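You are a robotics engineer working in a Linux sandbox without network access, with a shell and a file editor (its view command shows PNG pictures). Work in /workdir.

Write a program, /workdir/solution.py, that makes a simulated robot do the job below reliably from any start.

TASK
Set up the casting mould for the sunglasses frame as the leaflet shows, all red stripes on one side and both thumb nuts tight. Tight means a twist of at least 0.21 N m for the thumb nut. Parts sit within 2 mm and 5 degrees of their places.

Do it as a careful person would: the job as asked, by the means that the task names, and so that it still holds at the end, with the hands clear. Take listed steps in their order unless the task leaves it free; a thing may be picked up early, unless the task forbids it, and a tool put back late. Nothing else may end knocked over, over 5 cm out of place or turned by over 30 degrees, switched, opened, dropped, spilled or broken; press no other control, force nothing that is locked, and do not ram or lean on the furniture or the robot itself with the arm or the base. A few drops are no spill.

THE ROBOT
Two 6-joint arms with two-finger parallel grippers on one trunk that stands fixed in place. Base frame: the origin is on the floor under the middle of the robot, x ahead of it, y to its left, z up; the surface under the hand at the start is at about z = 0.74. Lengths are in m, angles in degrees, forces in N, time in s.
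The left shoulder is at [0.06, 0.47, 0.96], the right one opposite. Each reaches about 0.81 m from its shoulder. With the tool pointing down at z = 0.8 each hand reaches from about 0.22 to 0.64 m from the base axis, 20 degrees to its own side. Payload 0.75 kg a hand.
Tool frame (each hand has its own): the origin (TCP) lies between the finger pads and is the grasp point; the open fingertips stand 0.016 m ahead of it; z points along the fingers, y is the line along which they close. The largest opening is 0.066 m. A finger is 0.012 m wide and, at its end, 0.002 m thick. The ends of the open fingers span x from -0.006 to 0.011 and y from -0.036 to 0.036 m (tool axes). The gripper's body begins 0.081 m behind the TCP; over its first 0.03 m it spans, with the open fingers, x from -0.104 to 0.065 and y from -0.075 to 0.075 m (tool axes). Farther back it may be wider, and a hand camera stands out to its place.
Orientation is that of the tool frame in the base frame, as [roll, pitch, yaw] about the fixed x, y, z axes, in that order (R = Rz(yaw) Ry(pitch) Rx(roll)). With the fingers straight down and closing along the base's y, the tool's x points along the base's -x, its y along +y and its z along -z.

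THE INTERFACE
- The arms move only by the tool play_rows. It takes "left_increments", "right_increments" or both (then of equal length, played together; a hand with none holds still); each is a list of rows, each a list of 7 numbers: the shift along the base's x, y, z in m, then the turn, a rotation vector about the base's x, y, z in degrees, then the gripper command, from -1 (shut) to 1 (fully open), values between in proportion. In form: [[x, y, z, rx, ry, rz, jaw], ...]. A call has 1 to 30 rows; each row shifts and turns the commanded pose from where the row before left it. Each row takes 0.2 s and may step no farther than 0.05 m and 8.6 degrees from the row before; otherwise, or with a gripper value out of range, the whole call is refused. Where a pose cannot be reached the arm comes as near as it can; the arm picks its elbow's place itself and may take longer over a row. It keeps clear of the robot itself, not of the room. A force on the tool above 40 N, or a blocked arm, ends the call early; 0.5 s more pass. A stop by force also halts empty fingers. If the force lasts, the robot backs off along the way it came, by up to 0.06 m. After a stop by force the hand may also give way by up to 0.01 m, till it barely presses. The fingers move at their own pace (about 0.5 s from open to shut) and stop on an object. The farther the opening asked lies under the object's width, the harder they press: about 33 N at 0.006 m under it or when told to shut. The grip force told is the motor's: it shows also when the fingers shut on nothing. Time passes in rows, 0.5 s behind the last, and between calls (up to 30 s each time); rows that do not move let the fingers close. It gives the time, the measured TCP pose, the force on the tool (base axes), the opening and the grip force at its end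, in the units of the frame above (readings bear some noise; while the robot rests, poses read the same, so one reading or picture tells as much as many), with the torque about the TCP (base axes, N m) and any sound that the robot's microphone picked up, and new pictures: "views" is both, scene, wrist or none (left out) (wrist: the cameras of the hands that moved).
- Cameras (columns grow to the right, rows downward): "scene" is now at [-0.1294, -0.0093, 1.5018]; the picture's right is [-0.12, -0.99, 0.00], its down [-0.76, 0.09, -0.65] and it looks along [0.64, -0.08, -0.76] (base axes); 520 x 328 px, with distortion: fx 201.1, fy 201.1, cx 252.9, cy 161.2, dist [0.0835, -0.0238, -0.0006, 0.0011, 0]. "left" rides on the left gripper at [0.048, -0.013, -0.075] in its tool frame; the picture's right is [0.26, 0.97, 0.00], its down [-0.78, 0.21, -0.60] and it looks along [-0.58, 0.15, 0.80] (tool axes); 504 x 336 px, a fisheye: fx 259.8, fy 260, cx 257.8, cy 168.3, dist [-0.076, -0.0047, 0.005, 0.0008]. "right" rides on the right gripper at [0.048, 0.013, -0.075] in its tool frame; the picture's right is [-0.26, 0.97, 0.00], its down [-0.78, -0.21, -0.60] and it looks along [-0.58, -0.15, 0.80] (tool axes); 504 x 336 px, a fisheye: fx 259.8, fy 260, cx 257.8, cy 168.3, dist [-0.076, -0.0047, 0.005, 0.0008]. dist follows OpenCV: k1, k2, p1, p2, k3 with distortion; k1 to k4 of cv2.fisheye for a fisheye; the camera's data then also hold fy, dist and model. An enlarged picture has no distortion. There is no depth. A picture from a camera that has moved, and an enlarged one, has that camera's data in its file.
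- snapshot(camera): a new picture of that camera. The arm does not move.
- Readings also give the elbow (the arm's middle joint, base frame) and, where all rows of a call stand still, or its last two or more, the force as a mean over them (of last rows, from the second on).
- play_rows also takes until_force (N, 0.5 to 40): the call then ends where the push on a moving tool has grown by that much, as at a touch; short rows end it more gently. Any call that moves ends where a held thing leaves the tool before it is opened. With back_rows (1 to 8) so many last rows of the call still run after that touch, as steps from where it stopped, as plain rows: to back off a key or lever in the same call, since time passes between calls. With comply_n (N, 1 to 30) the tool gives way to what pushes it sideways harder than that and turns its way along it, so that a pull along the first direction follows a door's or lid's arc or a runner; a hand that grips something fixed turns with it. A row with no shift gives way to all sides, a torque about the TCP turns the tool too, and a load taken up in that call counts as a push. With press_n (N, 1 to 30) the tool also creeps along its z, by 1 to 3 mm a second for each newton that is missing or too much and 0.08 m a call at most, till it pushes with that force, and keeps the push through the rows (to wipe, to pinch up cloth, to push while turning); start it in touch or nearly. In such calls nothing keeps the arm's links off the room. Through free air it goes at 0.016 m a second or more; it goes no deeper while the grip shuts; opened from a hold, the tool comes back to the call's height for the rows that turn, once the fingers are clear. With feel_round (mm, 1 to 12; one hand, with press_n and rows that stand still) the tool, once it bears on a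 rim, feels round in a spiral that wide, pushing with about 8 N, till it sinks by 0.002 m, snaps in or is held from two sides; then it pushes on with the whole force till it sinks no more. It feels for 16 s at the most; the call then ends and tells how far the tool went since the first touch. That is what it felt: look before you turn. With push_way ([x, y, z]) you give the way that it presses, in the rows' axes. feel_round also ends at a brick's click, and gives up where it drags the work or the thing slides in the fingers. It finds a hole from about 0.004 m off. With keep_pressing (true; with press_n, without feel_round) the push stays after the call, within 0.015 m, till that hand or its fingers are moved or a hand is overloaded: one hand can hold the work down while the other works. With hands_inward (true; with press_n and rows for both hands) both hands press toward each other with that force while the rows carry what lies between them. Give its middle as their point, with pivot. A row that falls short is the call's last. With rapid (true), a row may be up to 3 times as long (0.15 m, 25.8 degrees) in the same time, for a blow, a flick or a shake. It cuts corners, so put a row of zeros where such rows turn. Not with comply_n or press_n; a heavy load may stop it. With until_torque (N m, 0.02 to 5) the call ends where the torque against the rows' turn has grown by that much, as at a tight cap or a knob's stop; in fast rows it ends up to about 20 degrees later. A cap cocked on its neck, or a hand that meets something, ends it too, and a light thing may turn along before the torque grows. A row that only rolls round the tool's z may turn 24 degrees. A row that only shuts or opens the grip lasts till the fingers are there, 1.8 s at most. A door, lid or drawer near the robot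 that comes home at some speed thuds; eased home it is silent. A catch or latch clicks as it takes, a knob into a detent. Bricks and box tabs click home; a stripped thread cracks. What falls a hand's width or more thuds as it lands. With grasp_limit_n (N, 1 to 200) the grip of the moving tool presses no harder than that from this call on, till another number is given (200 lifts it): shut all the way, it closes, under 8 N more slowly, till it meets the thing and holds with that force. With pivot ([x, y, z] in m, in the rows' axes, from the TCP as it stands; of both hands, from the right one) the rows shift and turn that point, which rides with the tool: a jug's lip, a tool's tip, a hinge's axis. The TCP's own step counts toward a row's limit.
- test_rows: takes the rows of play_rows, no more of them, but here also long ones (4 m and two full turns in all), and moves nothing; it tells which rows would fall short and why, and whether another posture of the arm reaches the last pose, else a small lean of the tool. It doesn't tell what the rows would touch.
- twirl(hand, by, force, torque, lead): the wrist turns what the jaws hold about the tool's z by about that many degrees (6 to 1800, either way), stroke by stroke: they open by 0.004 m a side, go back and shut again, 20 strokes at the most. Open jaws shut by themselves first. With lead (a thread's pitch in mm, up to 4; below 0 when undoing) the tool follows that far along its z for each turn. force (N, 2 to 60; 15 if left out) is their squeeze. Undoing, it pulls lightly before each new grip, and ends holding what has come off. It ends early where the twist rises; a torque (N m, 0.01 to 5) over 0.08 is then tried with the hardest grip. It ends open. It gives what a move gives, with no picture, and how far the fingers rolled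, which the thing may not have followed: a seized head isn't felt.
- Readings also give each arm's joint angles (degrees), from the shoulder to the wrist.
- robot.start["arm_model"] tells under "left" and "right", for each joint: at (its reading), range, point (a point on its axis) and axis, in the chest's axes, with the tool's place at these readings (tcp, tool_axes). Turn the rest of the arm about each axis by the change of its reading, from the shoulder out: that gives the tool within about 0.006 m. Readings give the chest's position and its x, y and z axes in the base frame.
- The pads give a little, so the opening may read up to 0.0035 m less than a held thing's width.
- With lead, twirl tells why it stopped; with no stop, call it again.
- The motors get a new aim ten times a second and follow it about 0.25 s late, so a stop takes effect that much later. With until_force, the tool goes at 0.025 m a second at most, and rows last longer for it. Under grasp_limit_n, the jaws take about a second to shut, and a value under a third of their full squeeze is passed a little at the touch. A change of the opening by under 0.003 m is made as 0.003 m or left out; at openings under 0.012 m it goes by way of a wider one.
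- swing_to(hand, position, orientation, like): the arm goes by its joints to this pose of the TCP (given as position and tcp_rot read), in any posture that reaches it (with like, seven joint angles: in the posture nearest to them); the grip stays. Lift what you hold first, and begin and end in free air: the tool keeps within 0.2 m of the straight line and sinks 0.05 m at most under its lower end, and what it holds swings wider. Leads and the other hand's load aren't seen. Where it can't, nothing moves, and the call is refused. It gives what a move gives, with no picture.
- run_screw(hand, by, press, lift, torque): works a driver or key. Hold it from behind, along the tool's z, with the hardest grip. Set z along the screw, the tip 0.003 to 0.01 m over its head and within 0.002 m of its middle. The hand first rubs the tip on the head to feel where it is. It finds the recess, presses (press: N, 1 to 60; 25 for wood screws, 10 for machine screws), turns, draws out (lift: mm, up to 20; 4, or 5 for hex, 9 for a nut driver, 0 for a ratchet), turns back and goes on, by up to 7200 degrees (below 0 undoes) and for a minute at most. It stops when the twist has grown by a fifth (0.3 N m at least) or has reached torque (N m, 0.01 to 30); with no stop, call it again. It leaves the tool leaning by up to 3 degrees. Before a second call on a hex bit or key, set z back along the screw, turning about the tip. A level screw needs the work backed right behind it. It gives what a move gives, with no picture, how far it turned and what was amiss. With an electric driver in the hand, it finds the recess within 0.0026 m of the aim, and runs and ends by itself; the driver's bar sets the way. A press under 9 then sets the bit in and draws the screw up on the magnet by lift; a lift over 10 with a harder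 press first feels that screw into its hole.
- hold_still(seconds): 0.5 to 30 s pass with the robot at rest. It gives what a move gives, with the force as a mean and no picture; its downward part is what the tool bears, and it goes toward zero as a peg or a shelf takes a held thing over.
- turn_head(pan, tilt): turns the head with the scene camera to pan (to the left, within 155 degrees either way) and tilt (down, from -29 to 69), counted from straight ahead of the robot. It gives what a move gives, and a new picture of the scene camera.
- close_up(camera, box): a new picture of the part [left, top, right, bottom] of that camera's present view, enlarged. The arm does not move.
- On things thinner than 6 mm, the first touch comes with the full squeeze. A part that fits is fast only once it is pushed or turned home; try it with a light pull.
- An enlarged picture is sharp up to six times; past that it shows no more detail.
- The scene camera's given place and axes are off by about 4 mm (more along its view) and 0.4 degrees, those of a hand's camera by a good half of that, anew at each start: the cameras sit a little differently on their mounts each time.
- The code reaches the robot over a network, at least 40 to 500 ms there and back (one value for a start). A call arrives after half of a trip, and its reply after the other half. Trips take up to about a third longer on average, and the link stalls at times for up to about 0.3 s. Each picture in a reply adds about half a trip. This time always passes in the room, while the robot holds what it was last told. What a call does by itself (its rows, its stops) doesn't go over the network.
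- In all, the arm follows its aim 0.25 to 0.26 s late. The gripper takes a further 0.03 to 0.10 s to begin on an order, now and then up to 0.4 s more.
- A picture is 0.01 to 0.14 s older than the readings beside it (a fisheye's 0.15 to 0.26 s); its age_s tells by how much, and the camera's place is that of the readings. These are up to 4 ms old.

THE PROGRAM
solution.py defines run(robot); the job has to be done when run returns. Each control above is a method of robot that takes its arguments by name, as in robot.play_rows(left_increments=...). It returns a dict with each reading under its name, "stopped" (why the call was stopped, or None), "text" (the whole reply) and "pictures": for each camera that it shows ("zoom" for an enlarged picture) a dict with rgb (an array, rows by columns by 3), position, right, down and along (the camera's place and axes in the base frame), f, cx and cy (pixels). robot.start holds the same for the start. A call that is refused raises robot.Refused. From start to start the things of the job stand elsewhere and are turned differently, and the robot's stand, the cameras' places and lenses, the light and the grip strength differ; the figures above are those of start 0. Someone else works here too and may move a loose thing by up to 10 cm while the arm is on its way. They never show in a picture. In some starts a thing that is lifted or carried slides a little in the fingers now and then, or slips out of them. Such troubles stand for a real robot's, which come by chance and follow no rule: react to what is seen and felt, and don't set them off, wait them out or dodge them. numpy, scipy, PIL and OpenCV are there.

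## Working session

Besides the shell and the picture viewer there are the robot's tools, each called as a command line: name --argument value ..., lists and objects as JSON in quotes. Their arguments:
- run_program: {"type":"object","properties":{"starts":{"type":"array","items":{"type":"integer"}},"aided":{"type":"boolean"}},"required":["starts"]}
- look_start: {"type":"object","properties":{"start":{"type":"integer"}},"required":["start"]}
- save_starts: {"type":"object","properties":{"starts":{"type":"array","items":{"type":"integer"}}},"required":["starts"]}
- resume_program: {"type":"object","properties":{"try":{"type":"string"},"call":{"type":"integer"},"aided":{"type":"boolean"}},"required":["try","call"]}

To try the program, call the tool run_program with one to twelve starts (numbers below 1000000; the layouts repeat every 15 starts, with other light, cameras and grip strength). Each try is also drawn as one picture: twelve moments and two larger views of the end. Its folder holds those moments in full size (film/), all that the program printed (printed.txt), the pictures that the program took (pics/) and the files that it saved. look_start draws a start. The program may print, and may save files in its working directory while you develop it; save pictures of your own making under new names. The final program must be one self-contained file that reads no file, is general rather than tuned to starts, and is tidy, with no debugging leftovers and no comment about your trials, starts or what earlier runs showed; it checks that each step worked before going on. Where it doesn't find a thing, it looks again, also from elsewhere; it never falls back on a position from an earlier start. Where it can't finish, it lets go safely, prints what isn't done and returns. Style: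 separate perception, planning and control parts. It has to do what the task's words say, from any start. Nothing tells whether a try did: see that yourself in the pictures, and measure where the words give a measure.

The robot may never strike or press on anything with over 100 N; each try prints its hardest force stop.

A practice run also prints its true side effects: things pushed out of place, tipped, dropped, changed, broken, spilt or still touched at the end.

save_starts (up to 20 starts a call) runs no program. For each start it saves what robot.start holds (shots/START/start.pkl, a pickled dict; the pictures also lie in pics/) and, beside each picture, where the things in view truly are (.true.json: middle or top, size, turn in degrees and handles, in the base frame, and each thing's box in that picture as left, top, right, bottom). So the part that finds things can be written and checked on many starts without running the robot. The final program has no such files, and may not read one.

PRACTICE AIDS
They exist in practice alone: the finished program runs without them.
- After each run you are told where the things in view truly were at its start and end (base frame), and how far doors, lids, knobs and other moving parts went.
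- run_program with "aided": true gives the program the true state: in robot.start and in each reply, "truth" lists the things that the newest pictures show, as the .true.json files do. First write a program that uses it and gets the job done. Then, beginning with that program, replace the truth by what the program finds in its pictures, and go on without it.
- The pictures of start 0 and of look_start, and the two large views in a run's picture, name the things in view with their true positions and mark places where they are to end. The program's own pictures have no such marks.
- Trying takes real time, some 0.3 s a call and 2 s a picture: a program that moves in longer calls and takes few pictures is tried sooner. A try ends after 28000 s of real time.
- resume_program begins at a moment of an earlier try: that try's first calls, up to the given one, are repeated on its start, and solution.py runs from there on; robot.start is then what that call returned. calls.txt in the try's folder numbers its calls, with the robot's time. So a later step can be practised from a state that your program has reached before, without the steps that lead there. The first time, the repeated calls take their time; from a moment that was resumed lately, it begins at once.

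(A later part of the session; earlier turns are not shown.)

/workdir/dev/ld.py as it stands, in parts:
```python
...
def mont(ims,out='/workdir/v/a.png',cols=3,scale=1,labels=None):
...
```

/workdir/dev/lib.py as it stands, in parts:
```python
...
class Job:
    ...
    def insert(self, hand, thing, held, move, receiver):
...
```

```bash
cd /workdir && cat exp/common.py exp/x.py dev/rec.py dev/ld.py build.py; cat runs/012_start0/notes.txt
```

```text
import sys,pickle,functools; sys.path.insert(0,'/workdir/dev')
from rec import guarded
RAY={'right':unit(np.array([-.36,-.10,.93])),'left':unit(np.array([-.36,.10,.93]))}
def view_pose(m,P,R,d):
    return frame(R,np.array(P)-R@(m.mount[:3,3]+RAY[m.side]*d))
def okpose(m,T_,zmin=.825):
    B=apply(T_,np.r_[PALM.corners,[[0,.04,.016],[0,-.04,.016]]]);q=m.joints_for(T_)
    return m.reaches(T_) and q[2]>38*DEG and abs(q[3])<100*DEG and B[:,2].min()>zmin and B[:,0].max()<.66 and B[:,1].min()>-.5
def sight(C,P,things,first=False):
    best=None;bodies=[t.body for t in things]
    for v in ([np.zeros(3)]+list(.05*np.r_[np.eye(3),-np.eye(3)]) if first else [np.zeros(3)]):
        D=P.pose@frame(rotation(v))@inverse(P.pose)
        m=align([P],[(s,D@p) for s,p in bodies],P.pose,[.012]*3+[3*DEG]*3,(20,12,8,5,3) if first else (10,6,3))
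        m.motion=m.motion@D
        if best is None or m.support>best.support: best=m
    P.pose=inverse(best.motion)@P.pose
    for T_ in things:
        a=raised(T_.pose,.014);m=align([P],[T_.body],a,[.005]*3+[1*DEG]*3,(3,2),[x.body for x in things if x is not T_])
        if m.count>40 and m.support>.5: C.sightings.append(Sighting(P.camera,P.joints,T_,P,a,m))
    C.solve()
NAMES={'cavity plate':CAVITY,'cover plate':COVER,'clamp bar':BAR,'blue lens core':BLUE_CORE,'yellow lens core':YELLOW_CORE,'nose core':NOSE_CORE,'hinge insert':INSERT,'guide pin':GUIDE_PIN,'thick washer':WASHER,'vent riser':RISER,'pouring funnel':FUNNEL,'thumb nut':NUT,'core pin':CORE_PIN}
def layout_of(r):
    H=pickle.load(open('/workdir/dev/hints.pkl','rb'))
    k=max(H,key=lambda k:sum(any(np.linalg.norm(np.subtract(t['centre'],u['centre']))<.003 for u in H[k]['things']) for t in r.start['truth']));r.note('layout',k);return k,H[k]
def over(P,bodies,others=()):
    im=P.data['rgb'].copy();_,uv,_=P.edge_points(bodies,others)
    for u,v in uv: im[int(round(v)),int(round(u))]=(255,0,255)
    return im
def instrument(r):
    g=globals();al=align
    def align_(pictures,bodies,anchor,spread,reaches,others=()):
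        m=al(pictures,bodies,anchor,spread,reaches,others);who=sys._getframe(1).f_code.co_name
        if who!='sight':
            t=to_twist(inverse(anchor)@m.motion@anchor);r.note('   fit',who,'mm',t[:3]/MM,'deg',t[3:]/DEG,'sup %.2f n %d'%(m.support,m.count))
            ims=[over(P,[(s,m.motion@p) for s,p in bodies],others) for P in pictures];r.show(who,np.hstack([np.pad(i,((0,504-len(i)),(0,0),(0,0))) for i in ims]))
        return m
    g['align']=align_;nu=Hand.nudge
    def nudge(s,goal,point,*a,**k):
        q0=s.q;o=nu(s,goal,point,*a,**k);e=s.error(goal,point);hd=s.q[0]
        r.note('     nudge z%.1f'%(apply(goal,point)[2]/MM-740),'err',rot_z(-hd)@e[:3]/MM,e[3:]/DEG,'dq',(s.q-q0)/DEG,'F',s.force.round(0),'w%.1f'%(s.width/MM));r.mark(goal=goal,point=point,q=s.q,aim=s.model.backward(s.command));return o
    Hand.nudge=nudge
    def wrap(name):
        f=getattr(Job,name)
        def w(s,*a,**k):
            r.tag=name;r.note(name,*[x.side if isinstance(x,Hand) else x.kind.name for x in a if isinstance(x,Hand) or isinstance(x,Thing) and x.kind]);o=f(s,*a,**k)
            if isinstance(o,Move): r.note('  move',o.side,'cost %.2f pitch %.0f width %.0f final %s'%(o.cost,o.grip.pitch/DEG,o.grip.width/MM,o.final),[s.models[o.side].joints_for(p@o.grip.pose).__truediv__(DEG).round(0) for p in(o.start,o.end)],o.end[:3,3]/MM,yaw_of(o.end)/DEG)
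            return o
        setattr(Job,name,w)
    for n in('plan','take','insert','put_down','let_go'): wrap(n)
def setup(r,n=(10,8)):
    k,H=layout_of(r);J=Job(r);bx=H['bolster'];M=J.models;C=J.calibration
    B=J.bolster=Thing(bolster_shape(),flat_frame(*bx,.74,-90*DEG));BD=Thing(board_shape(),flat_frame(*H['board'],.74,-90*DEG))
    wall=Thing(Solid(20).prism(box(900,100),0,500).finish(),flat_frame(.5,bx[1]-.64,.74,0));leaf=Thing(Solid(20).prism(box(100,500),0,350).finish(),flat_frame(bx[0]+.21,bx[1],.74,0))
    J.fixed=[B,BD,wall,leaf]
    for t in H['things']:
        if t['name'] in NAMES:
            kd=NAMES[t['name']];R=rot_z(t['yaw']*DEG)@rot_y(t['tilt']*DEG);T_=Thing(kd.solid,frame(R,np.array(t['centre'])-R@kd.solid.middle),kd);T_.tilt=t['tilt'];J.loose.append(T_)
            if kd is COVER: J.fixed.append(Thing(Solid(3).prism(box(250,250),0,12).finish(),flat_frame(*(T_.pose[:2,3]-.006*T_.pose[:2,1]),.74,t['yaw']*DEG)))
    for h in SIDES[::-1]: J.hands[h].sweep(M[h].backward(frame(tool_axes(0,0,0),(.27,.42 if h=='left' else -.44,1.03))))
    rng=np.random.default_rng(1);r.tag='cal'
    for h,kk in zip(SIDES,n):
        i=0
        while i<kk:
            P=np.array([*bx,.752])+[rng.uniform(-.02,.02),(rng.uniform(-.25,.05) if i>2 else -.05) if h=='right' else rng.uniform(-.02,.08),0]
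            hd=np.arctan2(P[1]-M[h].shoulder[1],P[0]-.06)
            T_=view_pose(M[h],P,tool_axes(hd+rng.uniform(-50,50)*DEG,rng.uniform(-15,40)*DEG,rng.uniform(-100,100)*DEG),rng.uniform(.17,.25))
            if not okpose(M[h],T_,.84): continue
            J.travel(J.hands[h],T_,rest=4);sight(C,J.cameras.wide(h),[B,BD],i<3);i+=1
        if kk: J.park(J.hands[h])
        r.note(h,M[h].errors[:6]/DEG,M[h].errors[6:9]/MM,np.array([np.linalg.norm(C.misfit(s)) for s in C.sightings if s.camera==h]).round(1))
    r.mark(errors={h:M[h].errors for h in SIDES},bolster=B.pose,board=BD.pose);r.note(B.pose[:3,3]/MM,yaw_of(B.pose)/DEG)
    instrument(r);return k,J
def do_step(r,J,kind,x,y,z):
    seat=J.bolster.pose@frame(None,np.array([x,y,z])*MM);T_=min([t for t in J.loose if t.kind is kind],key=lambda t:t.tilt)
    rec={k:t for t in J.mould for k in[t.kind]};receiver=rec.get(CAVITY) if z==18 else rec.get(COVER) if z==33 else J.bolster
    for leg in range(3):
        mv=J.plan(T_,seat);h=J.hands[mv.side]
        if getattr(J,'busy',h) is not h: J.park(J.busy)
        J.busy=h;held=J.take(h,T_,mv)
        if mv.final: break
        J.put_down(h,T_,held,mv)
    J.insert(h,T_,held,mv,receiver);J.loose.remove(T_);J.mould.append(T_);h.set_jaw(OPEN,rest=4)
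    m=align(J.look_at(h,T_,T_.pose,wide=True),[T_.body],T_.pose,np.r_[[2*MM]*3,[2*DEG]*3],(20,12,6,3),J.obstacles(T_))
    r.note('  truth',[(t['name'],t['centre'],t['tilt']) for t in r.truth if NAMES.get(t['name']) is kind]);return h,T_
def body(r):
    k,J=setup(r)
    if k==2:
        do_step(r,J,WASHER,97,0,14+20)
        NUT.entry=4*MM;lg=J.let_go;J.let_go=lambda *a:None;J.hands['right'].keep=1
        seat=J.bolster.pose@frame(None,np.array([97,0,66])*MM);T_=[t for t in J.loose if t.kind is NUT][1]
        mv=J.plan(T_,seat);h=J.hands[mv.side];held=J.take(h,T_,mv);J.insert(h,T_,held,mv,J.bolster)
        def tw(**kw):
            a=r.twirl(hand=h.side,**kw);h.read(a);h.command=h.model.forward(h.q);r.note('twirl',kw,[l for l in a['text'].split('\n') if not l.startswith(('left','chest','head'))],h.pose[2,3]/MM-740)
            h.jaw=h.width;h.play([],3);P=J.look_at(h,T_,T_.pose);r.show('nut',P[0].data['rgb']);r.note([(t['name'],t['centre'],t['yaw']) for t in r.truth if 'nut' in t['name']])
        h.play([],2);r.show('nut',J.look_at(h,T_,T_.pose)[0].data['rgb'])
        tw(by=360,lead=1.25,force=15);tw(by=720,lead=1.25,force=15);tw(by=1800,lead=1.25,force=15,torque=.3);tw(by=1800,lead=1.25,force=15,torque=.3)
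        h.set_jaw(.05,3);h.glide(raised(h.pose,.05))
        G=frame(tool_axes(20*DEG,15*DEG,0),apply(J.bolster.pose,np.array([60,-60,22])*MM));h.jaw=0
        J.travel(h,raised(G,.08));h.glide(G);h.glide(raised(G,-.002),rest=2);r.note(h.pose[:3,3]/MM)
        for i in range(8):
            h.play([shifted(h.command,[.003*j,0,0]) for j in(1,2)],2);r.note('push',h.pose[:3,3]/MM,h.force)
        h.play([shifted(h.command,[-.01*j,0,0]) for j in range(1,6)],2);h.glide(raised(h.pose,.08),rest=3);J.cameras.wide('right')
        return
    for st in LEAFLET[:10]:
        try: do_step(r,J,*st)
        except Trouble as e:
            r.note('TROUBLE',e)
            if 'no hand' not in str(e): break
def run(robot): guarded(robot,body)
import pickle,time,traceback,numpy as np,cv2,os
def packed(r):
    r=dict(r);r.pop('truth',None)
    if r.get('pictures'): r['pictures']={k:{**p,'rgb':cv2.imencode('.jpg',p['rgb'],[1,96,cv2.IMWRITE_JPEG_SAMPLING_FACTOR,cv2.IMWRITE_JPEG_SAMPLING_FACTOR_444])[1]} for k,p in r['pictures'].items()}
    return r
class Rec:
    """records every call of the robot"""
    def __init__(s,robot):
        s._r=robot;s.start=robot.start;s.Refused=robot.Refused;s.tag='';s.t0=time.time();s.notes=open('notes.txt','w',buffering=1);s.now=robot.start.get('time',0)
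        s.f=open('log.pk','wb');s.n=0;s.last=dict(name='start',tag='',r=packed(robot.start));s.truth=robot.start.get('truth')
    def note(s,*a): print('[%d|%.0f|%.0f|%.0f]'%(s.n,s.now,time.time()-s.t0,time.process_time()),*a,file=s.notes)
    def mark(s,**kw): s.last.update(kw)
    def show(s,name,im): cv2.imwrite('dbg_%04d_%s.jpg'%(s.n,name),im[...,::-1],[1,88])
    def flush(s): pickle.dump(s.last,s.f);s.f.flush()
    def __getattr__(s,name):
        def f(**kw):
            r=getattr(s._r,name)(**kw);s.now=r.get('time',s.now);s.flush();s.n+=1;s.truth=r.get('truth') or s.truth
            s.last=dict(name=name,tag=s.tag,kw=kw,r=packed(r),wall=time.time()-s.t0)
            if r.get('stopped'): s.note('STOPPED',name,r['stopped'])
            snd=[l for l in r['text'].split('\n') if 'sound' in l or 'heard' in l]
            if snd: s.note('SOUND',snd)
            return r
        return f
def guarded(robot,body):
    np.set_printoptions(precision=2,suppress=True,linewidth=200);cv2.setNumThreads(1)
    r=Rec(robot);r.note(os.getcwd())
    try: body(r)
    except BaseException: r.note(traceback.format_exc())
    finally: r.note('end');r.flush()
import pickle,glob,cv2,numpy as np
from PIL import Image
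np.set_printoptions(precision=3,suppress=True,linewidth=200)
def load(run,start=None):
    return pickle.load(open(sorted(glob.glob(f'/workdir/runs/{run:03d}_start{"*" if start is None else start}/log.pkl'))[0],'rb'))
def pics(L):
    return [(e.get('tag',''),k,p,e) for e in L for k,p in e['r'].get('pictures',{}).items()]
def mont(ims,out='/workdir/v/a.png',cols=3,scale=1,labels=None):
    w=max(i.shape[1] for i in ims);h=max(i.shape[0] for i in ims);rows=(len(ims)+cols-1)//cols
    M=np.zeros((h*rows,w*cols,3),np.uint8)
    for k,i in enumerate(ims):
        i=np.ascontiguousarray(i).copy()
        if i.ndim==2: i=np.dstack([i]*3)
        if labels: cv2.putText(i,str(labels[k]),(4,14),0,.45,(255,0,255),1)
        M[(k//cols)*h:(k//cols)*h+i.shape[0],(k%cols)*w:(k%cols)*w+i.shape[1]]=i
    if scale!=1: M=cv2.resize(M,None,fx=scale,fy=scale,interpolation=cv2.INTER_AREA if scale<1 else cv2.INTER_CUBIC)
    Image.fromarray(M).save(out)
def plot(series,W=520,Hh=300,title=''):
    im=np.full((Hh,W,3),255,np.uint8);X=np.concatenate([s[0] for s in series]);Y=np.concatenate([s[1] for s in series])
    x0,x1,y0,y1=X.min(),X.max()+1e-9,Y.min(),Y.max()+1e-9
    cols=[(220,0,0),(0,140,0),(0,0,220),(200,120,0),(160,0,160),(0,150,150)]
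    for k,(x,y) in enumerate(series):
        p=np.c_[10+(np.array(x)-x0)/(x1-x0)*(W-20),Hh-10-(np.array(y)-y0)/(y1-y0)*(Hh-35)].astype(np.int32)
        cv2.polylines(im,[p],False,cols[k%6],1)
        for a in p: cv2.circle(im,tuple(map(int,a)),1,cols[k%6],-1)
    cv2.putText(im,'%s x %.3g..%.3g y %.3g..%.3g'%(title,x0,x1,y0,y1),(4,14),0,.42,(0,0,0));return im
def load(run,start=None):
    d=sorted(glob.glob(f'/workdir/runs/{run:03d}_start{"*" if start is None else start}'))[0]
    if glob.glob(d+'/log.pkl'): return pickle.load(open(d+'/log.pkl','rb'))
    f=open(d+'/log.pk','rb');L=[]
    while True:
        try: L.append(pickle.load(f))
        except EOFError: break
    class Pic(dict):
        def __getitem__(s,k): return cv2.imdecode(dict.__getitem__(s,k),1) if k=='rgb' else dict.__getitem__(s,k)
    for e in L:
        for k in e['r'].get('pictures',{}): e['r']['pictures'][k]=Pic(e['r']['pictures'][k])
    return L
import glob,sys
src=''.join(open(f).read() for f in sorted(glob.glob('/workdir/src/[a-z]_*.py')))
open('/workdir/dev/lib.py','w').write(src)
if len(sys.argv)>1:
    open('/workdir/solution.py','w').write(src+('' if sys.argv[1]=='final' else '\n\n'+open('/workdir/exp/common.py').read()+open(sys.argv[1]).read()))
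[0|0|0|0] /workdir/runs/012_start0
[0|0|0|0] layout 0
[26|61|32|2] right [ 0.   -0.09 -0.21  2.59  0.47  1.25] [ 0.65  0.91 -5.12] [2.7 2.1 2.  2.3 2.2 1.6 3.3 2.7 2.1 1.5 1.7 1.3 3.1 0.4 3.3 1.3 1.2 3.4 2.7 1.5]
[43|98|53|4] left [-0.13  0.18 -0.21  0.34 -0.32 -1.28] [ 1.97  0.82 -3.48] [1.1 0.7 1.3 0.9 1.5 1.3 2.5 1.1 1.6 2.2 4.  1.  2.  0.5 1.7 0.4]
[43|98|53|4] [530.05 -45.12 740.  ] -90.37129876834302
[43|98|53|4] plan core pin
[43|98|53|4]   move right cost 0.08 pitch -15 width 8 final True [array([  1.,  34., 100.,   6.,  32., -25.]), array([40., 55., 57., -1., 53., -7.])] [529.83 -80.12 744.  ] 134.62870123165695
[43|98|53|4] take right core pin
[46|102|56|4]    fit take mm [-0.5  -0.1   1.26] deg [ 0.04 -0.03 -0.49] sup 0.74 n 152
[47|105|57|4]      nudge z45.3 err [ 0.78 -0.76  1.09] [-0.18 -0.32 -0.04] dq [ 0.    1.19  0.62 -0.26 -2.13  0.42] F [3. 0. 5.] w16.3
[48|107|58|4]      nudge z36.3 err [-0.56 -0.18 -0.27] [ 0.21  0.24 -0.01] dq [-0.12  1.32  0.    0.87 -0.71 -0.81] F [-2. -0.  5.] w16.3
[49|109|59|4]      nudge z29.3 err [ 0.01 -0.46  0.9 ] [ 0.16  0.03 -0.17] dq [ 0.01  0.72  0.15  0.06 -1.09  0.02] F [3. 0. 6.] w16.3
[50|110|60|4]      nudge z25.8 err [-1.31 -0.45 -0.91] [0.08 0.52 0.15] dq [ 0.    0.7  -0.1   0.01 -0.07 -0.35] F [-6. -0.  5.] w16.3
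[51|112|60|4]      nudge z23.3 err [1.22 1.04 1.34] [ 0.54 -0.59  0.23] dq [-0.03 -0.03  0.42  1.24 -1.42 -1.16] F [5. 0. 5.] w16.3
[52|113|61|4]      nudge z23.3 err [ 0.01  0.71 -0.49] [ 0.52 -0.58 -0.18] dq [ 0.01  0.06  0.36 -0.12 -0.45  0.47] F [ 6. -0.  5.] w16.3
[55|119|65|4]    fit check_hold mm [ 0.41 -0.35 -0.67] deg [ 0.1  -0.33 -0.19] sup 0.74 n 77
[55|119|65|4] insert right core pin
[57|125|70|4]      nudge z28.0 err [-1.21  1.42 -0.59] [0.08 0.3  0.2 ] dq [ 0.11  1.03  0.27  0.36 -0.86 -0.4 ] F [-6. -5.  5.] w6.5
[58|128|72|4]      nudge z23.0 err [ 1.13 -0.65  0.32] [ 0.01 -0.31 -0.37] dq [ 0.03  0.54 -0.16 -0.69 -0.83  0.83] F [-3. -3.  4.] w6.5
[60|128|73|4]    fit check_hold mm [ 0.1   0.05 -0.19] deg [-0.19 -0.14  0.05] sup 0.78 n 158
[60|128|73|4]    fit insert mm [ 0.06 -0.43 -0.55] deg [0.11 0.04 0.06] sup 0.70 n 910
[61|129|74|4]      nudge z18.9 err [0.51 0.03 0.44] [-0.06 -0.13 -0.03] dq [-0.    0.44 -0.1   0.08 -0.05 -0.45] F [-5. -4.  5.] w6.5
[62|131|75|4]      nudge z16.6 err [ 0.18 -0.11  0.12] [-0.06 -0.28  0.12] dq [ 0.01  0.05  0.45 -0.05 -0.62 -0.15] F [4. 2. 5.] w6.5
[63|132|76|4]      nudge z15.1 err [-0.55 -0.61 -2.57] [ 0.07 -0.28  0.01] dq [-0.08  0.13  0.61  0.13 -0.83 -0.05] F [-17. -14.   3.] w6.5
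[64|133|77|4]      nudge z13.4 err [-0.51  0.14  0.37] [ 0.13  0.07 -0.08] dq [-0.03  0.1  -0.49  0.28  0.63 -0.01] F [-19. -15.   2.] w6.5
[65|134|78|4]      nudge z11.9 err [-0.56 -0.2   0.06] [ 0.21 -0.15  0.06] dq [-0.02 -0.03  0.47 -0.02 -0.65 -0.19] F [-2. -3.  2.] w6.5
[66|136|79|4]      nudge z10.4 err [-0.34 -0.35  0.86] [ 0.28 -0.22  0.05] dq [-0.02  0.03  0.1   0.02 -0.23 -0.03] F [ 0. -1.  5.] w6.5
[67|137|80|4]      nudge z8.4 err [-0.47 -0.52  1.25] [ 0.27 -0.22 -0.06] dq [-0.01  0.12  0.08 -0.03 -0.21  0.11] F [6. 3. 5.] w6.5
[68|138|82|4]      nudge z5.4 err [-0.58 -0.65  1.17] [ 0.34 -0.15 -0.04] dq [-0.05  0.28  0.08  0.14 -0.35 -0.13] F [ 0. -2.  6.] w6.5
[69|139|83|4]      nudge z3.4 err [-0.45 -0.63  3.16] [ 0.34 -0.15 -0.14] dq [ 0.01  0.03 -0.07 -0.04  0.03  0.13] F [-11. -10.   8.] w6.5
[70|141|84|4]      nudge z1.4 err [ 0.11 -0.62  5.16] [ 0.48 -0.29 -0.15] dq [-0.01 -0.04  0.12  0.03 -0.28 -0.02] F [-4. -5. 11.] w6.5
[70|141|84|4] let_go right
[75|148|88|4]    fit do_step mm [0.35 0.23 2.69] deg [-0.09  0.04 -0.06] sup 0.75 n 175
[75|148|88|4]   truth [('core pin', [0.529, -0.08, 0.76], 0), ('core pin', [0.628, -0.306, 0.754], 0)]
[75|148|88|4] plan core pin
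[75|148|88|4]   move right cost 0.31 pitch -25 width 8 final True [array([ 15.,  46.,  78.,  10.,  32., -27.]), array([45., 59., 51., -2., 45., -2.])] [530.28 -10.12 744.  ] 134.62870123165695
[75|148|88|4] take right core pin
[75|148|88|4] TROUBLE there is no free way for the right arm
[75|148|88|4] end
```

```bash
cd /workdir && cut -c1-420 runs/012_start2/notes.txt | sed -n '5,200p'
```

```text
[45|113|60|4] [481.39 -44.45 740.  ] -89.83869462363575
[45|113|60|4] plan washer
[45|113|60|4]   move right cost 0.00 pitch 0 width 20 final True [array([29., 39., 88.,  2., 54., 93.]), array([ 37.,  47.,  68.,   2.,  66., 101.])] [ 481.66 -141.45  774.  ] 30.161305376364247
[45|113|60|4] take right washer
[48|118|63|4]    fit take mm [0.52 0.56 0.27] deg [-0.05 -0.   -1.25] sup 0.20 n 227
[49|121|65|4]      nudge z42.8 err [0.93 0.11 0.65] [-0.11  0.05  0.44] dq [ 0.01  1.59 -0.24 -0.07 -1.16  0.72] F [-8. -6.  3.] w28.1
[50|123|66|4]      nudge z33.8 err [1.12 0.12 1.75] [-0.08 -0.17 -0.13] dq [ 0.04  0.76  0.37 -0.11 -1.33  0.67] F [4. 3. 6.] w28.1
[51|125|67|4]      nudge z26.8 err [ 0.52 -0.05 -0.36] [-0.07 -0.16 -0.1 ] dq [-0.03  0.92  0.34  0.02 -1.26 -0.07] F [4. 2. 6.] w28.1
[52|127|67|4]      nudge z23.3 err [0.31 0.07 0.03] [-0.1  -0.07 -0.09] dq [ 0.01  0.38 -0.01  0.02 -0.27 -0.01] F [3. 1. 5.] w28.1
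[53|128|68|4]      nudge z20.8 err [0.34 0.1  0.53] [-0.06 -0.15 -0.08] dq [ 0.    0.18  0.13 -0.   -0.4  -0.  ] F [3. 2. 5.] w28.1
[56|134|78|4]    fit check_hold mm [-0.55  0.44  0.58] deg [ 0.63 -3.09 -0.66] sup 0.27 n 169
[56|134|78|4] insert right washer
[58|138|81|4]      nudge z70.0 err [2.12 0.4  2.45] [-0.05 -0.4   0.  ] dq [-0.    0.77 -0.21 -0.09 -0.55  0.09] F [-6. -5.  3.] w18.4
[59|141|84|4]      nudge z65.0 err [0.12 0.12 0.06] [-0.17 -0.57 -0.06] dq [ 0.05  0.13  1.26 -0.19 -1.46  0.13] F [3. 3. 5.] w18.4
[61|141|85|4]    fit check_hold mm [-0.23  0.08 -1.54] deg [  0.01 -10.54  -0.11] sup 0.44 n 348
[61|141|85|4]    fit insert mm [-0.16 -0.28 -0.45] deg [-0.11 -0.11  0.21] sup 0.81 n 398
[62|143|87|4]      nudge z61.0 err [ 0.33  0.38 -0.24] [-0.09 -0.27  0.13] dq [-4.22  0.55  1.4  11.89 -1.36 -9.64] F [1. 2. 4.] w18.4
[63|144|88|4]      nudge z58.7 err [0.03 0.48 0.77] [ 0.04 -0.31  0.12] dq [-0.02 -0.01  0.32  0.15 -0.38 -0.16] F [4. 3. 6.] w18.4
[64|146|89|4]      nudge z57.2 err [0.08 0.54 0.77] [ 0.4  -0.12  0.12] dq [-0.15  0.16  0.09  0.47 -0.19 -0.41] F [1. 2. 6.] w18.4
[65|147|90|4]      nudge z55.5 err [0.08 0.43 0.57] [0.44 0.01 0.05] dq [-0.06  0.23 -0.03  0.14 -0.11 -0.07] F [4. 3. 5.] w18.4
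[66|148|92|4]      nudge z54.0 err [ 0.12  0.34 -0.01] [ 0.49 -0.3  -0.  ] dq [ 0.04 -0.02  0.47 -0.04 -0.74 -0.06] F [6. 5. 5.] w18.4
[67|150|93|4]      nudge z52.5 err [0.26 0.24 0.68] [ 0.45 -0.21  0.02] dq [-0.02  0.18 -0.17 -0.    0.1  -0.02] F [-16.  -8.   2.] w18.4
[68|152|95|4]      nudge z50.5 err [0.08 0.21 1.77] [ 0.4  -0.12  0.05] dq [-0.01  0.13 -0.05  0.01  0.03 -0.03] F [-11.  -6.   3.] w18.4
[69|153|97|4]      nudge z47.5 err [0.26 0.4  0.55] [0.23 0.01 0.1 ] dq [ 0.05  0.58 -0.25 -0.07 -0.13 -0.01] F [-6. -4.  4.] w18.4
[70|155|98|4]      nudge z44.5 err [0.67 0.54 1.46] [0.32 0.05 0.01] dq [-0.03  0.26 -0.05  0.14 -0.22 -0.05] F [-16.  -8.   7.] w18.4
[71|156|99|4]      nudge z41.5 err [0.85 0.05 3.85] [0.23 0.01 0.01] dq [-0.01  0.09 -0.07 -0.11 -0.02  0.03] F [-11.  -5.   7.] w18.4
[72|158|101|4]      nudge z38.5 err [1.2  0.35 4.55] [0.41 0.1  0.11] dq [-0.05  0.32 -0.09  0.25 -0.18 -0.32] F [-4. -2.  9.] w18.4
[73|160|103|4]      nudge z35.5 err [0.4  0.42 0.02] [ 0.21  0.53 -0.15] dq [-0.01  0.87 -0.1   0.11 -0.34  0.12] F [-15.  -8.   5.] w18.4
[74|162|105|4]      nudge z33.5 err [0.32 0.4  0.24] [ 0.3   0.36 -0.28] dq [ 0.01 -0.    0.39  0.07 -0.59 -0.03] F [4. 4. 6.] w18.4
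[75|163|106|4]      nudge z31.5 err [0.47 0.31 0.44] [ 0.3   0.36 -0.18] dq [-0.01  0.23 -0.07  0.02 -0.12 -0.16] F [4. 4. 5.] w18.4
[75|163|106|4] let_go right
[80|170|110|4]    fit do_step mm [ 0.19  0.8  -3.05] deg [-1.03  1.98 -0.06] sup 0.44 n 262
[80|170|110|4]   truth [('thick washer', [0.479, -0.142, 0.756], 0), ('thick washer', [0.471, -0.289, 0.761], 0)]
[80|170|110|4] plan thumb nut
[80|170|110|4]   move right cost 0.00 pitch 0 width 28 final True [array([ 22.,  18., 128.,   2.,  34.,  95.]), array([ 37.,  44.,  66.,   2.,  71., 101.])] [ 481.66 -141.45  806.  ] 30.161305376364247
[80|170|110|4] take right thumb nut
[83|176|113|4]    fit take mm [ 1.32 -0.05 -0.21] deg [-0.19  0.02  1.02] sup 0.15 n 211
[84|179|114|4]      nudge z42.3 err [-0.09 -0.89 -0.99] [-0.2  -0.22  0.1 ] dq [ 0.25  2.31 -0.01 -1.07 -2.53 -0.06] F [0. 0. 6.] w36.0
[85|181|115|4]      nudge z33.3 err [-0.91 -0.07 -0.54] [-0.29  0.18  0.22] dq [ 0.1   1.51  0.04  0.09 -1.15 -0.09] F [-3. -2.  5.] w36.0
[86|183|116|4]      nudge z26.3 err [-2.38  0.43 -1.4 ] [-0.53  0.72 -0.26] dq [ 0.1   1.43 -0.03 -0.02 -0.8   0.6 ] F [-7. -4.  5.] w36.0
[87|184|116|4]      nudge z22.8 err [ 2.54 -0.09  1.08] [ 0.02 -0.88 -0.04] dq [-0.02  0.    0.33 -0.26 -2.03 -0.01] F [6. 1. 4.] w36.0
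[88|186|117|4]      nudge z20.3 err [0.33 0.44 0.55] [-0.04 -0.37 -0.13] dq [-0.    0.48  0.12  0.27 -0.11 -0.13] F [2. 1. 5.] w36.0
[91|192|125|4]    fit check_hold mm [-1.02  0.04 -1.29] deg [-0.12  0.37  0.05] sup 0.72 n 163
[91|192|125|4] insert right thumb nut
[93|197|129|4]      nudge z84.0 err [4.16 0.88 4.46] [ 0.56 -0.23  0.23] dq [-0.03  1.05 -0.99  0.04 -0.37 -0.04] F [-2. -0.  4.] w26.6
[94|200|131|4]      nudge z79.0 err [ 0.22  0.37 -0.65] [ 0.05 -0.04 -0.12] dq [ 0.07  0.22  1.6  -0.31 -1.37  0.52] F [4. 4. 4.] w26.6
[96|200|133|4]    fit check_hold mm [-0.02 -0.05  0.19] deg [-0.06  0.13 -0.08] sup 0.74 n 322
[96|200|133|5]    fit insert mm [-0.03 -0.74 -0.91] deg [-0.21  0.1   0.13] sup 0.81 n 356
[97|202|134|5]      nudge z74.6 err [-0.09 -0.27  0.19] [ 0.23 -0.43 -0.15] dq [ 0.01 -0.04  0.75 -0.35 -0.85  0.1 ] F [6. 4. 4.] w26.6
[98|203|135|5]      nudge z72.3 err [0.52 0.22 0.08] [ 0.35 -0.47  0.26] dq [ 0.02  0.22  0.06  0.08 -0.4  -0.41] F [3. 1. 4.] w26.6
[99|205|136|5]      nudge z70.8 err [ 0.05 -0.24  0.68] [ 0.23 -0.43 -0.13] dq [-0.02  0.06  0.07 -0.08 -0.02  0.41] F [4. 4. 5.] w26.6
[100|206|137|5]      nudge z69.1 err [ 0.33 -0.   -0.22] [ 0.35 -0.46  0.38] dq [-0.01  0.17  0.2   0.08 -0.48 -0.54] F [6. 3. 5.] w26.6
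[101|207|138|5]      nudge z67.6 err [-0.28 -0.1  -0.57] [-0.18  0.15 -0.04] dq [ 0.01  0.7  -0.95 -0.03  1.07  0.43] F [-11.  -9.   2.] w26.6
[102|208|139|5]      nudge z66.1 err [0.89 0.41 0.43] [ 0.09  0.06 -0.04] dq [-0.01  0.09 -0.08  0.16 -0.25 -0.07] F [2. 2. 3.] w26.6
[103|209|140|5]      nudge z65.1 err [ 0.39 -0.08  0.64] [-0.14  0.07  0.26] dq [ 0.02  0.08  0.02 -0.19  0.05 -0.21] F [-5. -4.  2.] w26.6
[104|210|141|5]      nudge z63.1 err [0.18 0.32 1.13] [0.09 0.07 0.18] dq [-0.03 -0.04  0.39  0.19 -0.48 -0.  ] F [4. 4. 4.] w26.6
[107|238|163|5] STOPPED twirl the arm has no room for the strokes
[107|238|163|5] twirl {'by': 360, 'lead': 1.25, 'force': 15} ['time: 238.2', 'right_position: [0.4791, -0.1469, 0.8258]', 'right_tcp_rot: [-178.3, 1.3, 50.4]', 'right_contact_force: [7.5, 4.5, -0.2]', 'right_ft_torque: [-0.28, 0.11, 0.11]', 'right_width: 0.0266', 'right_grasp_force: 12.0', 'right_joint angles: [37.1, 44.9, 0.0, 65.6, 1.5, 71.2, 166.2]', 'right_elbow: [0.2621, -0.3172, 1.13]', 'fingers rolled: 53.0', 
[109|240|165|5] [('thumb nut', [0.547, -0.381, 0.759], 4.0)]
[110|265|184|5] STOPPED twirl the arm has no room for the strokes
[110|265|184|5] twirl {'by': 720, 'lead': 1.25, 'force': 15} ['time: 265.1', 'right_position: [0.4787, -0.1478, 0.8234]', 'right_tcp_rot: [-177.3, 1.4, 40.3]', 'right_contact_force: [-4.2, -0.6, -0.1]', 'right_ft_torque: [0.16, -0.36, 0.01]', 'right_width: 0.027', 'right_grasp_force: 12.8', 'right_joint angles: [36.6, 44.9, 0.0, 66.2, 2.7, 70.5, 175.3]', 'right_elbow: [0.264, -0.319, 1.131]', 'fingers rolled: 3.0', '
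[112|267|186|5] [('thumb nut', [0.547, -0.381, 0.759], 4.0)]
[113|292|205|5] STOPPED twirl the arm has no room for the strokes
[113|292|205|5] twirl {'by': 1800, 'lead': 1.25, 'force': 15, 'torque': 0.3} ['time: 292.3', 'right_position: [0.478, -0.1506, 0.819]', 'right_tcp_rot: [-176.3, 1.4, 39.1]', 'right_contact_force: [9.0, 9.4, 0.2]', 'right_ft_torque: [-0.29, 0.18, 0.04]', 'right_width: 0.027', 'right_grasp_force: 13.0', 'right_joint angles: [36.0, 44.7, 0.0, 67.4, 3.9, 69.5, 175.5]', 'right_elbow: [0.2649, -0.321, 1.1309]', 'fingers ro
[115|294|208|5] [('thumb nut', [0.547, -0.381, 0.759], 4.0)]
[116|320|228|5] STOPPED twirl the arm has no room for the strokes
[116|320|228|5] twirl {'by': 1800, 'lead': 1.25, 'force': 15, 'torque': 0.3} ['time: 319.9', 'right_position: [0.4779, -0.1527, 0.817]', 'right_tcp_rot: [-175.7, 1.5, 38.7]', 'right_contact_force: [0.4, 2.9, -0.3]', 'right_ft_torque: [-0.01, -0.15, 0.02]', 'right_width: 0.027', 'right_grasp_force: 13.0', 'right_joint angles: [35.6, 44.7, 0.0, 68.0, 4.5, 69.1, 175.2]', 'right_elbow: [0.2659, -0.323, 1.1321]', 'fingers
[118|322|230|5] [('thumb nut', [0.547, -0.381, 0.759], 4.0)]
[123|339|238|5] [ 422.15 -105.08  761.61]
[124|341|239|5] push [ 423.38 -106.62  757.77] [-11.8 -11.9   4.4]
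[125|342|239|5] push [ 428.3  -105.55  757.87] [-12.9 -11.4   5.2]
[126|343|241|5] push [ 431.84 -105.    757.86] [-17.7 -13.7   7.9]
[127|345|242|5] push [ 435.08 -103.97  758.13] [-20.6 -14.   13.8]
[128|346|245|5] push [ 441.5  -103.11  758.43] [-19.8 -12.7   9.4]
[129|348|247|5] push [ 446.52 -102.44  759.03] [-20.7 -12.4  14.1]
[130|349|250|5] push [ 452.95 -102.27  759.43] [-20.  -13.2   9.2]
[131|351|252|5] push [ 459.08 -101.91  759.62] [-21.  -14.4   9.8]
[134|358|256|5] end
```

```bash
cd /workdir && grep -v "nudge" runs/012_start4/notes.txt | cut -c1-260; grep -n "nudge" runs/012_start4/notes.txt | sed -n '38,75p' | cut -c1-170
```

```text
[0|0|0|0] /workdir/runs/012_start4
[0|0|0|0] layout 4
[28|79|40|2] right [ 0.    0.24 -0.05 -2.52 -0.59  4.25] [-1.27  3.97  2.8 ] [2.3 1.6 2.  1.7 3.5 1.  4.  2.8 2.5 1.8 1.8 1.9 2.9 3.1 2.  1.5 2.5 1.3 4.5 1.5]
[45|122|65|4] left [ 0.29 -0.12  0.13 -1.46 -1.23  0.32] [ 1.47  1.3  -0.45] [2.5 0.6 1.9 0.8 1.8 1.  2.  0.8 1.6 0.4 1.4 1.2 1.3 1.2 2.8 3.5]
[45|122|65|4] [480.94 -47.15 740.  ] -90.19352564731136
[45|122|65|4] plan core pin
[45|122|65|4]   move right cost 0.00 pitch 0 width 8 final True [array([37., 35., 96.,  3., 50., 81.]), array([  42.,   57.,   51.,    3.,   72., -141.])] [480.82 -82.15 744.  ] -90.19352564731136
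[45|122|65|4] take right core pin
[48|127|68|4]    fit take mm [ 1.31 -2.37  0.79] deg [-0.   -0.12 -1.21] sup 0.77 n 152
[57|146|79|4]    fit check_hold mm [-0.04  0.9   0.01] deg [-0.62  0.12  0.07] sup 0.78 n 76
[57|146|79|4] insert right core pin
[63|162|92|4]    fit check_hold mm [0.01 0.01 0.  ] deg [-0.02  0.03  0.02] sup 0.72 n 155
[63|162|92|4]    fit insert mm [-0.66  0.41  0.24] deg [-0.11  0.02  0.19] sup 0.81 n 648
[73|181|107|4] let_go right
[78|188|112|4]    fit do_step mm [ 0.29 -1.05 -1.45] deg [-1.25  0.35  0.05] sup 0.51 n 160
[78|188|112|4]   truth [('core pin', [0.479, -0.08, 0.76], 0), ('core pin', [0.347, -0.456, 0.754], 0)]
[78|188|112|4] plan core pin
[78|188|112|4]   move right cost 0.09 pitch 15 width 8 final True [array([  4.,  23., 122.,  -1.,  51., -13.]), array([ 44.,  58.,  51.,  11.,  59., 142.])] [481.06 -12.15 744.  ] -15.193525647311352
[78|188|112|4] take right core pin
[82|200|117|4]    fit take mm [ 1.8  -1.27  0.26] deg [ 0.31  0.11 -0.78] sup 0.75 n 150
[90|217|127|4]    fit check_hold mm [0.34 0.83 0.06] deg [0.98 0.18 0.23] sup 0.81 n 70
[90|217|127|4] insert right core pin
[95|229|137|5]    fit check_hold mm [ 0.03  0.   -0.08] deg [-0.18 -0.04 -0.11] sup 0.71 n 140
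[95|229|137|5]    fit insert mm [-0.83 -0.6  -0.54] deg [-0.11  0.1  -0.02] sup 0.83 n 450
[105|246|150|5] let_go right
[110|253|156|5]    fit do_step mm [-0.32 -1.83 -2.22] deg [-3.42  0.32  0.04] sup 0.53 n 161
[110|253|156|5]   truth [('core pin', [0.479, -0.08, 0.76], 0), ('core pin', [0.479, -0.01, 0.76], 0)]
[110|253|156|5] plan cavity plate
[110|253|156|5]   move left cost 1.17 pitch 35 width 60 final True [array([-21.,  26., 127., -76.,  31., -52.]), array([ -43.,   63.,   48.,  -33.,   50., -115.])] [480.94 -47.15 754.  ] -90.19352564731136
[111|259|158|5] take left cavity plate
[115|266|163|5]    fit take mm [ 3.25 -1.84  1.24] deg [ 0.09  0.01 -0.75] sup 0.79 n 2747
[124|284|176|5]    fit check_hold mm [-0.55  0.33  0.03] deg [-0.27  0.15 -0.21] sup 0.78 n 2104
[124|284|176|5] insert left cavity plate
[129|294|186|5]    fit check_hold mm [0.08 0.07 0.12] deg [ 0.01 -0.14  0.12] sup 0.78 n 2105
[129|294|186|5]    fit insert mm [0. 0. 0.] deg [0. 0. 0.] sup 0.00 n 0
[154|338|234|5] let_go left
[160|350|243|5]    fit do_step mm [ 0.6  -0.76  1.56] deg [-0.9  -0.41 -0.17] sup 0.76 n 2854
[160|350|243|5]   truth [('cavity plate', [0.479, -0.046, 0.761], 0)]
[160|350|243|5] plan blue lens core
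[160|350|243|5]   move right cost 0.19 pitch 20 width 38 final True [array([  7.,  21., 124.,  19.,  52.,  24.]), array([ 41.,  57.,  52.,  20.,  59., 120.])] [481.06 -12.15 758.  ] -90.19352564731136
[161|355|245|6] take right blue lens core
[164|359|248|6]    fit take mm [ 1.05 -2.54 -0.16] deg [ 0.18 -0.27 -0.46] sup 0.82 n 353
[172|376|258|6]    fit check_hold mm [-0.3   0.89 -0.42] deg [-0.   -0.07 -0.06] sup 0.80 n 306
[172|376|258|6] insert right blue lens core cavity plate
[177|386|266|6]    fit check_hold mm [-0.01  0.01 -0.1 ] deg [-0.11 -0.1  -0.08] sup 0.73 n 612
[177|386|266|6]    fit insert mm [-0.73 -0.04  0.8 ] deg [-0.51 -0.17 -0.  ] sup 0.72 n 1049
[187|412|299|6] let_go right
[192|419|305|6]    fit do_step mm [ 1.28 -0.44  0.11] deg [-0.04 -0.5   0.16] sup 0.69 n 730
[192|419|305|6]   truth [('blue lens core', [0.479, -0.011, 0.769], 0)]
[192|419|305|6] plan yellow lens core
[192|419|305|6]   move right cost 0.00 pitch 0 width 38 final True [array([ 40.,  21., 121.,   3.,  39., -74.]), array([ 42.,  56.,  51.,   3.,  73., 128.])] [480.82 -82.15 758.  ] -90.19352564731136
[192|419|305|6] take right yellow lens core
[196|432|311|6]    fit take mm [ 1.45 -1.33  0.41] deg [0.11 0.26 0.24] sup 0.76 n 437
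[204|448|322|6]    fit check_hold mm [ 1.54  0.97 -0.24] deg [-0.2  -0.05 -0.5 ] sup 0.74 n 381
[204|448|322|6] insert right yellow lens core cavity plate
[210|462|333|6]    fit check_hold mm [ 0.03 -0.04  0.02] deg [0.18 0.12 0.  ] sup 0.69 n 753
[210|462|333|6]    fit insert mm [ 0.68 -0.54  0.91] deg [ 0.39 -0.02  0.31] sup 0.65 n 644
[220|477|357|6] let_go right
[225|484|368|6]    fit do_step mm [0.97 0.04 1.98] deg [ 0.7  -4.    1.29] sup 0.50 n 782
[225|484|368|6]   truth [('yellow lens core', [0.479, -0.079, 0.769], 0)]
[225|484|368|6] plan hinge insert
[225|484|368|6]   move right cost 1.80 pitch -25 width 10 final True [array([ 13.,  35., 101., -28.,  54., 119.]), array([ 42.,  65.,  37.,  23.,  63., -58.])] [492.17  20.81 758.  ] 89.80647435268864
[225|484|368|6] take right hinge insert
[228|492|371|7]    fit take mm [ 1.17 -1.57 -0.1 ] deg [ 0.17  0.98 -0.94] sup 0.72 n 144
[236|508|381|7]    fit check_hold mm [-0.22  0.97  0.36] deg [-1.71 -1.27 -0.44] sup 0.81 n 87
[236|508|381|7] insert right hinge insert cavity plate
[236|508|381|7] TROUBLE there is no free way for the right arm
[236|508|381|7] end
69:[118|275|166|5]      nudge z32.2 err [ 0.28  0.54 -0.05] [ 0.41 -0.15 -0.05] dq [-0.05  1.46 -0.02 -1.46 -0.44  2.16] F [-3.  2.  5.] w66.0
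70:[119|276|167|5]      nudge z28.7 err [-0.66 -0.55 -0.52] [ 0.38  0.18 -0.08] dq [-0.1   0.7  -0.04 -0.78 -0.02  0.75] F [-5.  4.  5.] w66.0
71:[120|278|167|5]      nudge z26.2 err [-0.03 -0.19 -0.55] [0.34 0.01 0.03] dq [ 0.03  0.47 -0.01 -1.08 -0.23  1.18] F [-4.  2.  4.] w66.0
74:[126|292|182|5]      nudge z84.0 err [-0.15  0.15 -0.85] [0.25 0.14 0.14] dq [-0.03  0.84  0.23 -0.24 -0.86  0.45] F [ 2. -1.  3.] w59.7
75:[127|294|184|5]      nudge z79.0 err [-0.08  0.27 -2.54] [ 0.07 -0.29  0.16] dq [-0.04  0.13  1.13 -0.4  -1.53  0.94] F [ 4. -5.  2.] w59.7
78:[130|297|187|5]      nudge z75.5 err [0.07 0.52 0.43] [ 0.11 -0.45  0.04] dq [ 0.05 -0.02  0.17 -0.15 -0.2   0.27] F [-1.  1.  2.] w59.7
79:[131|298|188|5]      nudge z73.2 err [1.55 0.38 1.6 ] [-0.18 -0.87  0.13] dq [-0.05  0.07  0.22 -0.17 -0.77  0.33] F [ 5. -4.  3.] w59.7
80:[132|300|189|5]      nudge z71.7 err [-0.09  0.4  -0.85] [-0.07 -0.79  0.1 ] dq [-0.   -0.05  0.82 -0.23 -0.54  0.44] F [ 6. -5.  2.] w59.7
81:[133|301|191|5]      nudge z70.0 err [ 0.04 -0.29 -0.67] [ 0.03 -0.63 -0.02] dq [-0.04  0.38 -0.49  0.04  0.31 -0.1 ] F [-19.  19.   1.] w59.7
82:[134|303|193|5]      nudge z68.5 err [ 0.24 -0.29  1.54] [-0.37  0.38  0.  ] dq [ 0.3   0.51 -0.98 -0.84  1.08 -0.03] F [-22.  18.   3.] w59.7
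83:[135|305|195|5]      nudge z67.0 err [ 0.49 -0.3   2.26] [-0.86  0.46  0.06] dq [ 0.12 -0.06  0.49 -0.76 -0.51  0.63] F [12. -8.  9.] w59.7
84:[136|306|197|5]      nudge z65.0 err [ 0.59 -0.36  4.18] [-0.95  0.37  0.03] dq [ 0.   -0.05  0.15 -0.12 -0.17  0.2 ] F [ 6. -2. 10.] w59.7
85:[137|309|200|5]      nudge z62.0 err [-2.25 -0.64 -2.9 ] [-0.04  0.11 -0.19] dq [-0.26  0.36  0.88  0.65 -0.85  0.24] F [ 4. -2.  4.] w59.7
86:[138|311|202|5]      nudge z59.0 err [-0.67 -1.41 -1.18] [-0.05  0.28 -0.21] dq [-0.03  0.71 -1.16  0.09  0.5  -0.35] F [-20.  19.   1.] w59.7
87:[139|312|204|5]      nudge z56.0 err [-1.28 -0.08 -2.44] [ 0.06 -0.15 -0.21] dq [ 0.02 -0.04  0.88 -0.01 -0.97  0.61] F [-0.  2.  2.] w59.7
88:[140|314|205|5]      nudge z53.0 err [-0.63 -0.57 -1.86] [ 0.16 -0.07 -0.37] dq [-0.03  0.59 -0.74  0.09  0.3  -0.05] F [-20.  19.   1.] w59.7
89:[141|315|207|5]      nudge z50.0 err [-0.39 -0.64 -0.7 ] [-0.13 -0.15 -0.19] dq [ 0.01 -0.02  0.53 -0.45 -0.71  0.4 ] F [ 4. -4.  3.] w59.7
90:[142|317|209|5]      nudge z47.0 err [-1.05 -1.13 -0.98] [-0.31 -0.16 -0.17] dq [-0.01  0.03  0.68 -0.5  -0.71  0.59] F [ 1. -1.  2.] w59.7
91:[143|319|211|5]      nudge z44.0 err [-0.56 -1.19 -0.42] [-0.12  0.01 -0.19] dq [-0.01  0.59 -0.78  0.22  0.38 -0.31] F [-21.  21.   2.] w59.7
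92:[144|320|213|5]      nudge z41.0 err [ 0.58 -0.79  0.47] [-0.02 -0.07 -0.24] dq [ 0.01  0.55 -0.73  0.21  0.16 -0.11] F [-6.  8.  5.] w59.7
93:[145|322|215|5]      nudge z38.0 err [-0.45 -1.08  0.19] [-0.21  0.   -0.27] dq [ 0.03  0.01  0.72 -0.59 -0.61  0.69] F [ 7. -6.  1.] w59.7
94:[146|324|217|5]      nudge z35.0 err [ 0.33 -0.9   0.74] [-0.49 -0.42 -0.27] dq [-0.01  0.08  0.47 -0.39 -0.9   0.71] F [ 3. -2.  2.] w59.7
95:[147|326|219|5]      nudge z32.0 err [-1.04 -0.44 -0.84] [-0.28 -0.34 -0.21] dq [ 0.01  0.19  0.46 -0.07 -0.42  0.23] F [-3.  3.  4.] w59.7
96:[148|328|222|5]      nudge z29.0 err [-0.1  -0.81 -0.05] [-0.19 -0.17 -0.24] dq [-0.02  0.66 -0.94  0.16  0.4  -0.31] F [-20.  19.   3.] w59.7
97:[149|330|224|5]      nudge z26.0 err [-0.55 -1.02 -0.22] [ 0.11 -0.01 -0.25] dq [-0.05  0.44 -0.39  0.26  0.19 -0.27] F [-13.  13.   4.] w59.7
98:[150|331|226|5]      nudge z23.0 err [ 0.69 -0.25 -0.  ] [ 0.01 -0.35 -0.22] dq [ 0.02  0.38 -0.17 -0.05 -0.48  0.3 ] F [-1.  3.  3.] w59.7
99:[151|333|228|5]      nudge z20.0 err [-0.4  -0.71 -0.59] [-0.17 -0.35 -0.19] dq [-0.01 -0.01  0.84 -0.59 -0.79  0.7 ] F [ 2. -3.  3.] w59.7
100:[152|334|230|5]      nudge z17.0 err [-0.6  -0.9  -0.42] [-0.07 -0.1  -0.26] dq [ 0.02  0.49 -0.47 -0.03  0.26 -0.04] F [-19.  18.   4.] w59.7
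101:[153|336|232|5]      nudge z14.0 err [ 0.66 -0.84  0.9 ] [-0.07 -0.02 -0.23] dq [ 0.02  0.6  -0.89  0.09  0.29 -0.24] F [-22.  20.   5.] w59.7
102:[154|338|234|5]      nudge z12.0 err [ 0.78 -0.79  2.66] [-0.36  0.06 -0.27] dq [ 0.09  0.02  0.13 -0.5  -0.12  0.46] F [-8.  8.  8.] w59.7
110:[165|362|249|6]      nudge z49.8 err [0.35 0.38 0.04] [-0.03 -0.02 -0.09] dq [-0.48  1.85  0.33  0.44 -2.71 -1.19] F [2. 1. 6.] w46.0
111:[166|365|250|6]      nudge z40.8 err [-0.1  -0.04 -0.1 ] [ 0.03 -0.01 -0.15] dq [-0.11  1.42  0.28  0.39 -1.61 -0.68] F [3. 1. 6.] w46.0
112:[167|367|251|6]      nudge z33.8 err [0.15 0.12 0.04] [ 0.06 -0.   -0.11] dq [ 0.01  1.17  0.02  0.3  -1.13 -0.48] F [3. 1. 5.] w46.0
113:[168|368|251|6]      nudge z30.3 err [-0.62  0.27 -0.52] [ 0.13  0.09 -0.1 ] dq [-0.02  0.65  0.14  0.25 -0.65 -0.37] F [1. 0. 6.] w46.0
114:[169|370|252|6]      nudge z27.8 err [-0.11  0.13  0.47] [ 0.09  0.   -0.09] dq [ 0.01  0.26 -0.04  0.01 -0.3  -0.06] F [-1.  0.  5.] w46.0
117:[174|384|264|6]      nudge z42.0 err [-0.01 -0.22 -3.28] [-0.15 -0.21  0.09] dq [ 0.02  0.92  0.61  0.09 -1.9  -0.28] F [6. 4. 3.] w36.9
118:[175|386|265|6]      nudge z37.0 err [-0.74 -0.15 -0.61] [-0.36 -0.04  0.16] dq [ 0.02  0.27 -0.13 -0.05  0.14  0.  ] F [-10.  -9.   2.] w36.9
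121:[178|388|267|6]      nudge z34.3 err [1.4  0.02 0.44] [ 0.58 -0.24  0.13] dq [-0.02  0.07  0.36  0.4  -0.91 -0.34] F [8. 7. 3.] w36.9
```

```bash
cd /workdir && grep "twirl {" runs/012_start2/notes.txt | cut -c380-1200; python3 - <<'E'
import sys; sys.path.insert(0,'dev')
from ld import *
import cv2,glob
ims=[cv2.imread(f)[...,::-1] for f in sorted(glob.glob('runs/012_start2/dbg_*'))]
print([i.shape for i in ims])
fs=sorted(glob.glob('runs/012_start2/dbg_*'))
sel=[0,1,2,5,9,10,11,13]
out=[]
for k in sel:
    i=ims[k]
    out.append(i[:,-504:])
mont(out,cols=4,scale=.75,labels=[fs[k].split('/')[-1] for k in sel])
E
```

```text
-0.3172, 1.13]', 'fingers rolled: 53.0', 'strokes: 4', 'stopped: the arm has no room for the strokes'] 85.13876346061761
-0.319, 1.131]', 'fingers rolled: 3.0', 'strokes: 3', 'stopped: the arm has no room for the strokes'] 82.61403554357855
w: [0.2649, -0.321, 1.1309]', 'fingers rolled: 3.0', 'strokes: 3', 'stopped: the arm has no room for the strokes'] 78.108041361549
lbow: [0.2659, -0.323, 1.1321]', 'fingers rolled: 3.0', 'strokes: 3', 'stopped: the arm has no room for the strokes'] 76.04068651559112
[(504, 504, 3), (504, 504, 3), (504, 1008, 3), (504, 1008, 3), (504, 1008, 3), (504, 504, 3), (504, 504, 3), (504, 1008, 3), (504, 1008, 3), (504, 504, 3), (504, 504, 3), (504, 504, 3), (504, 504, 3), (504, 504, 3)]
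```

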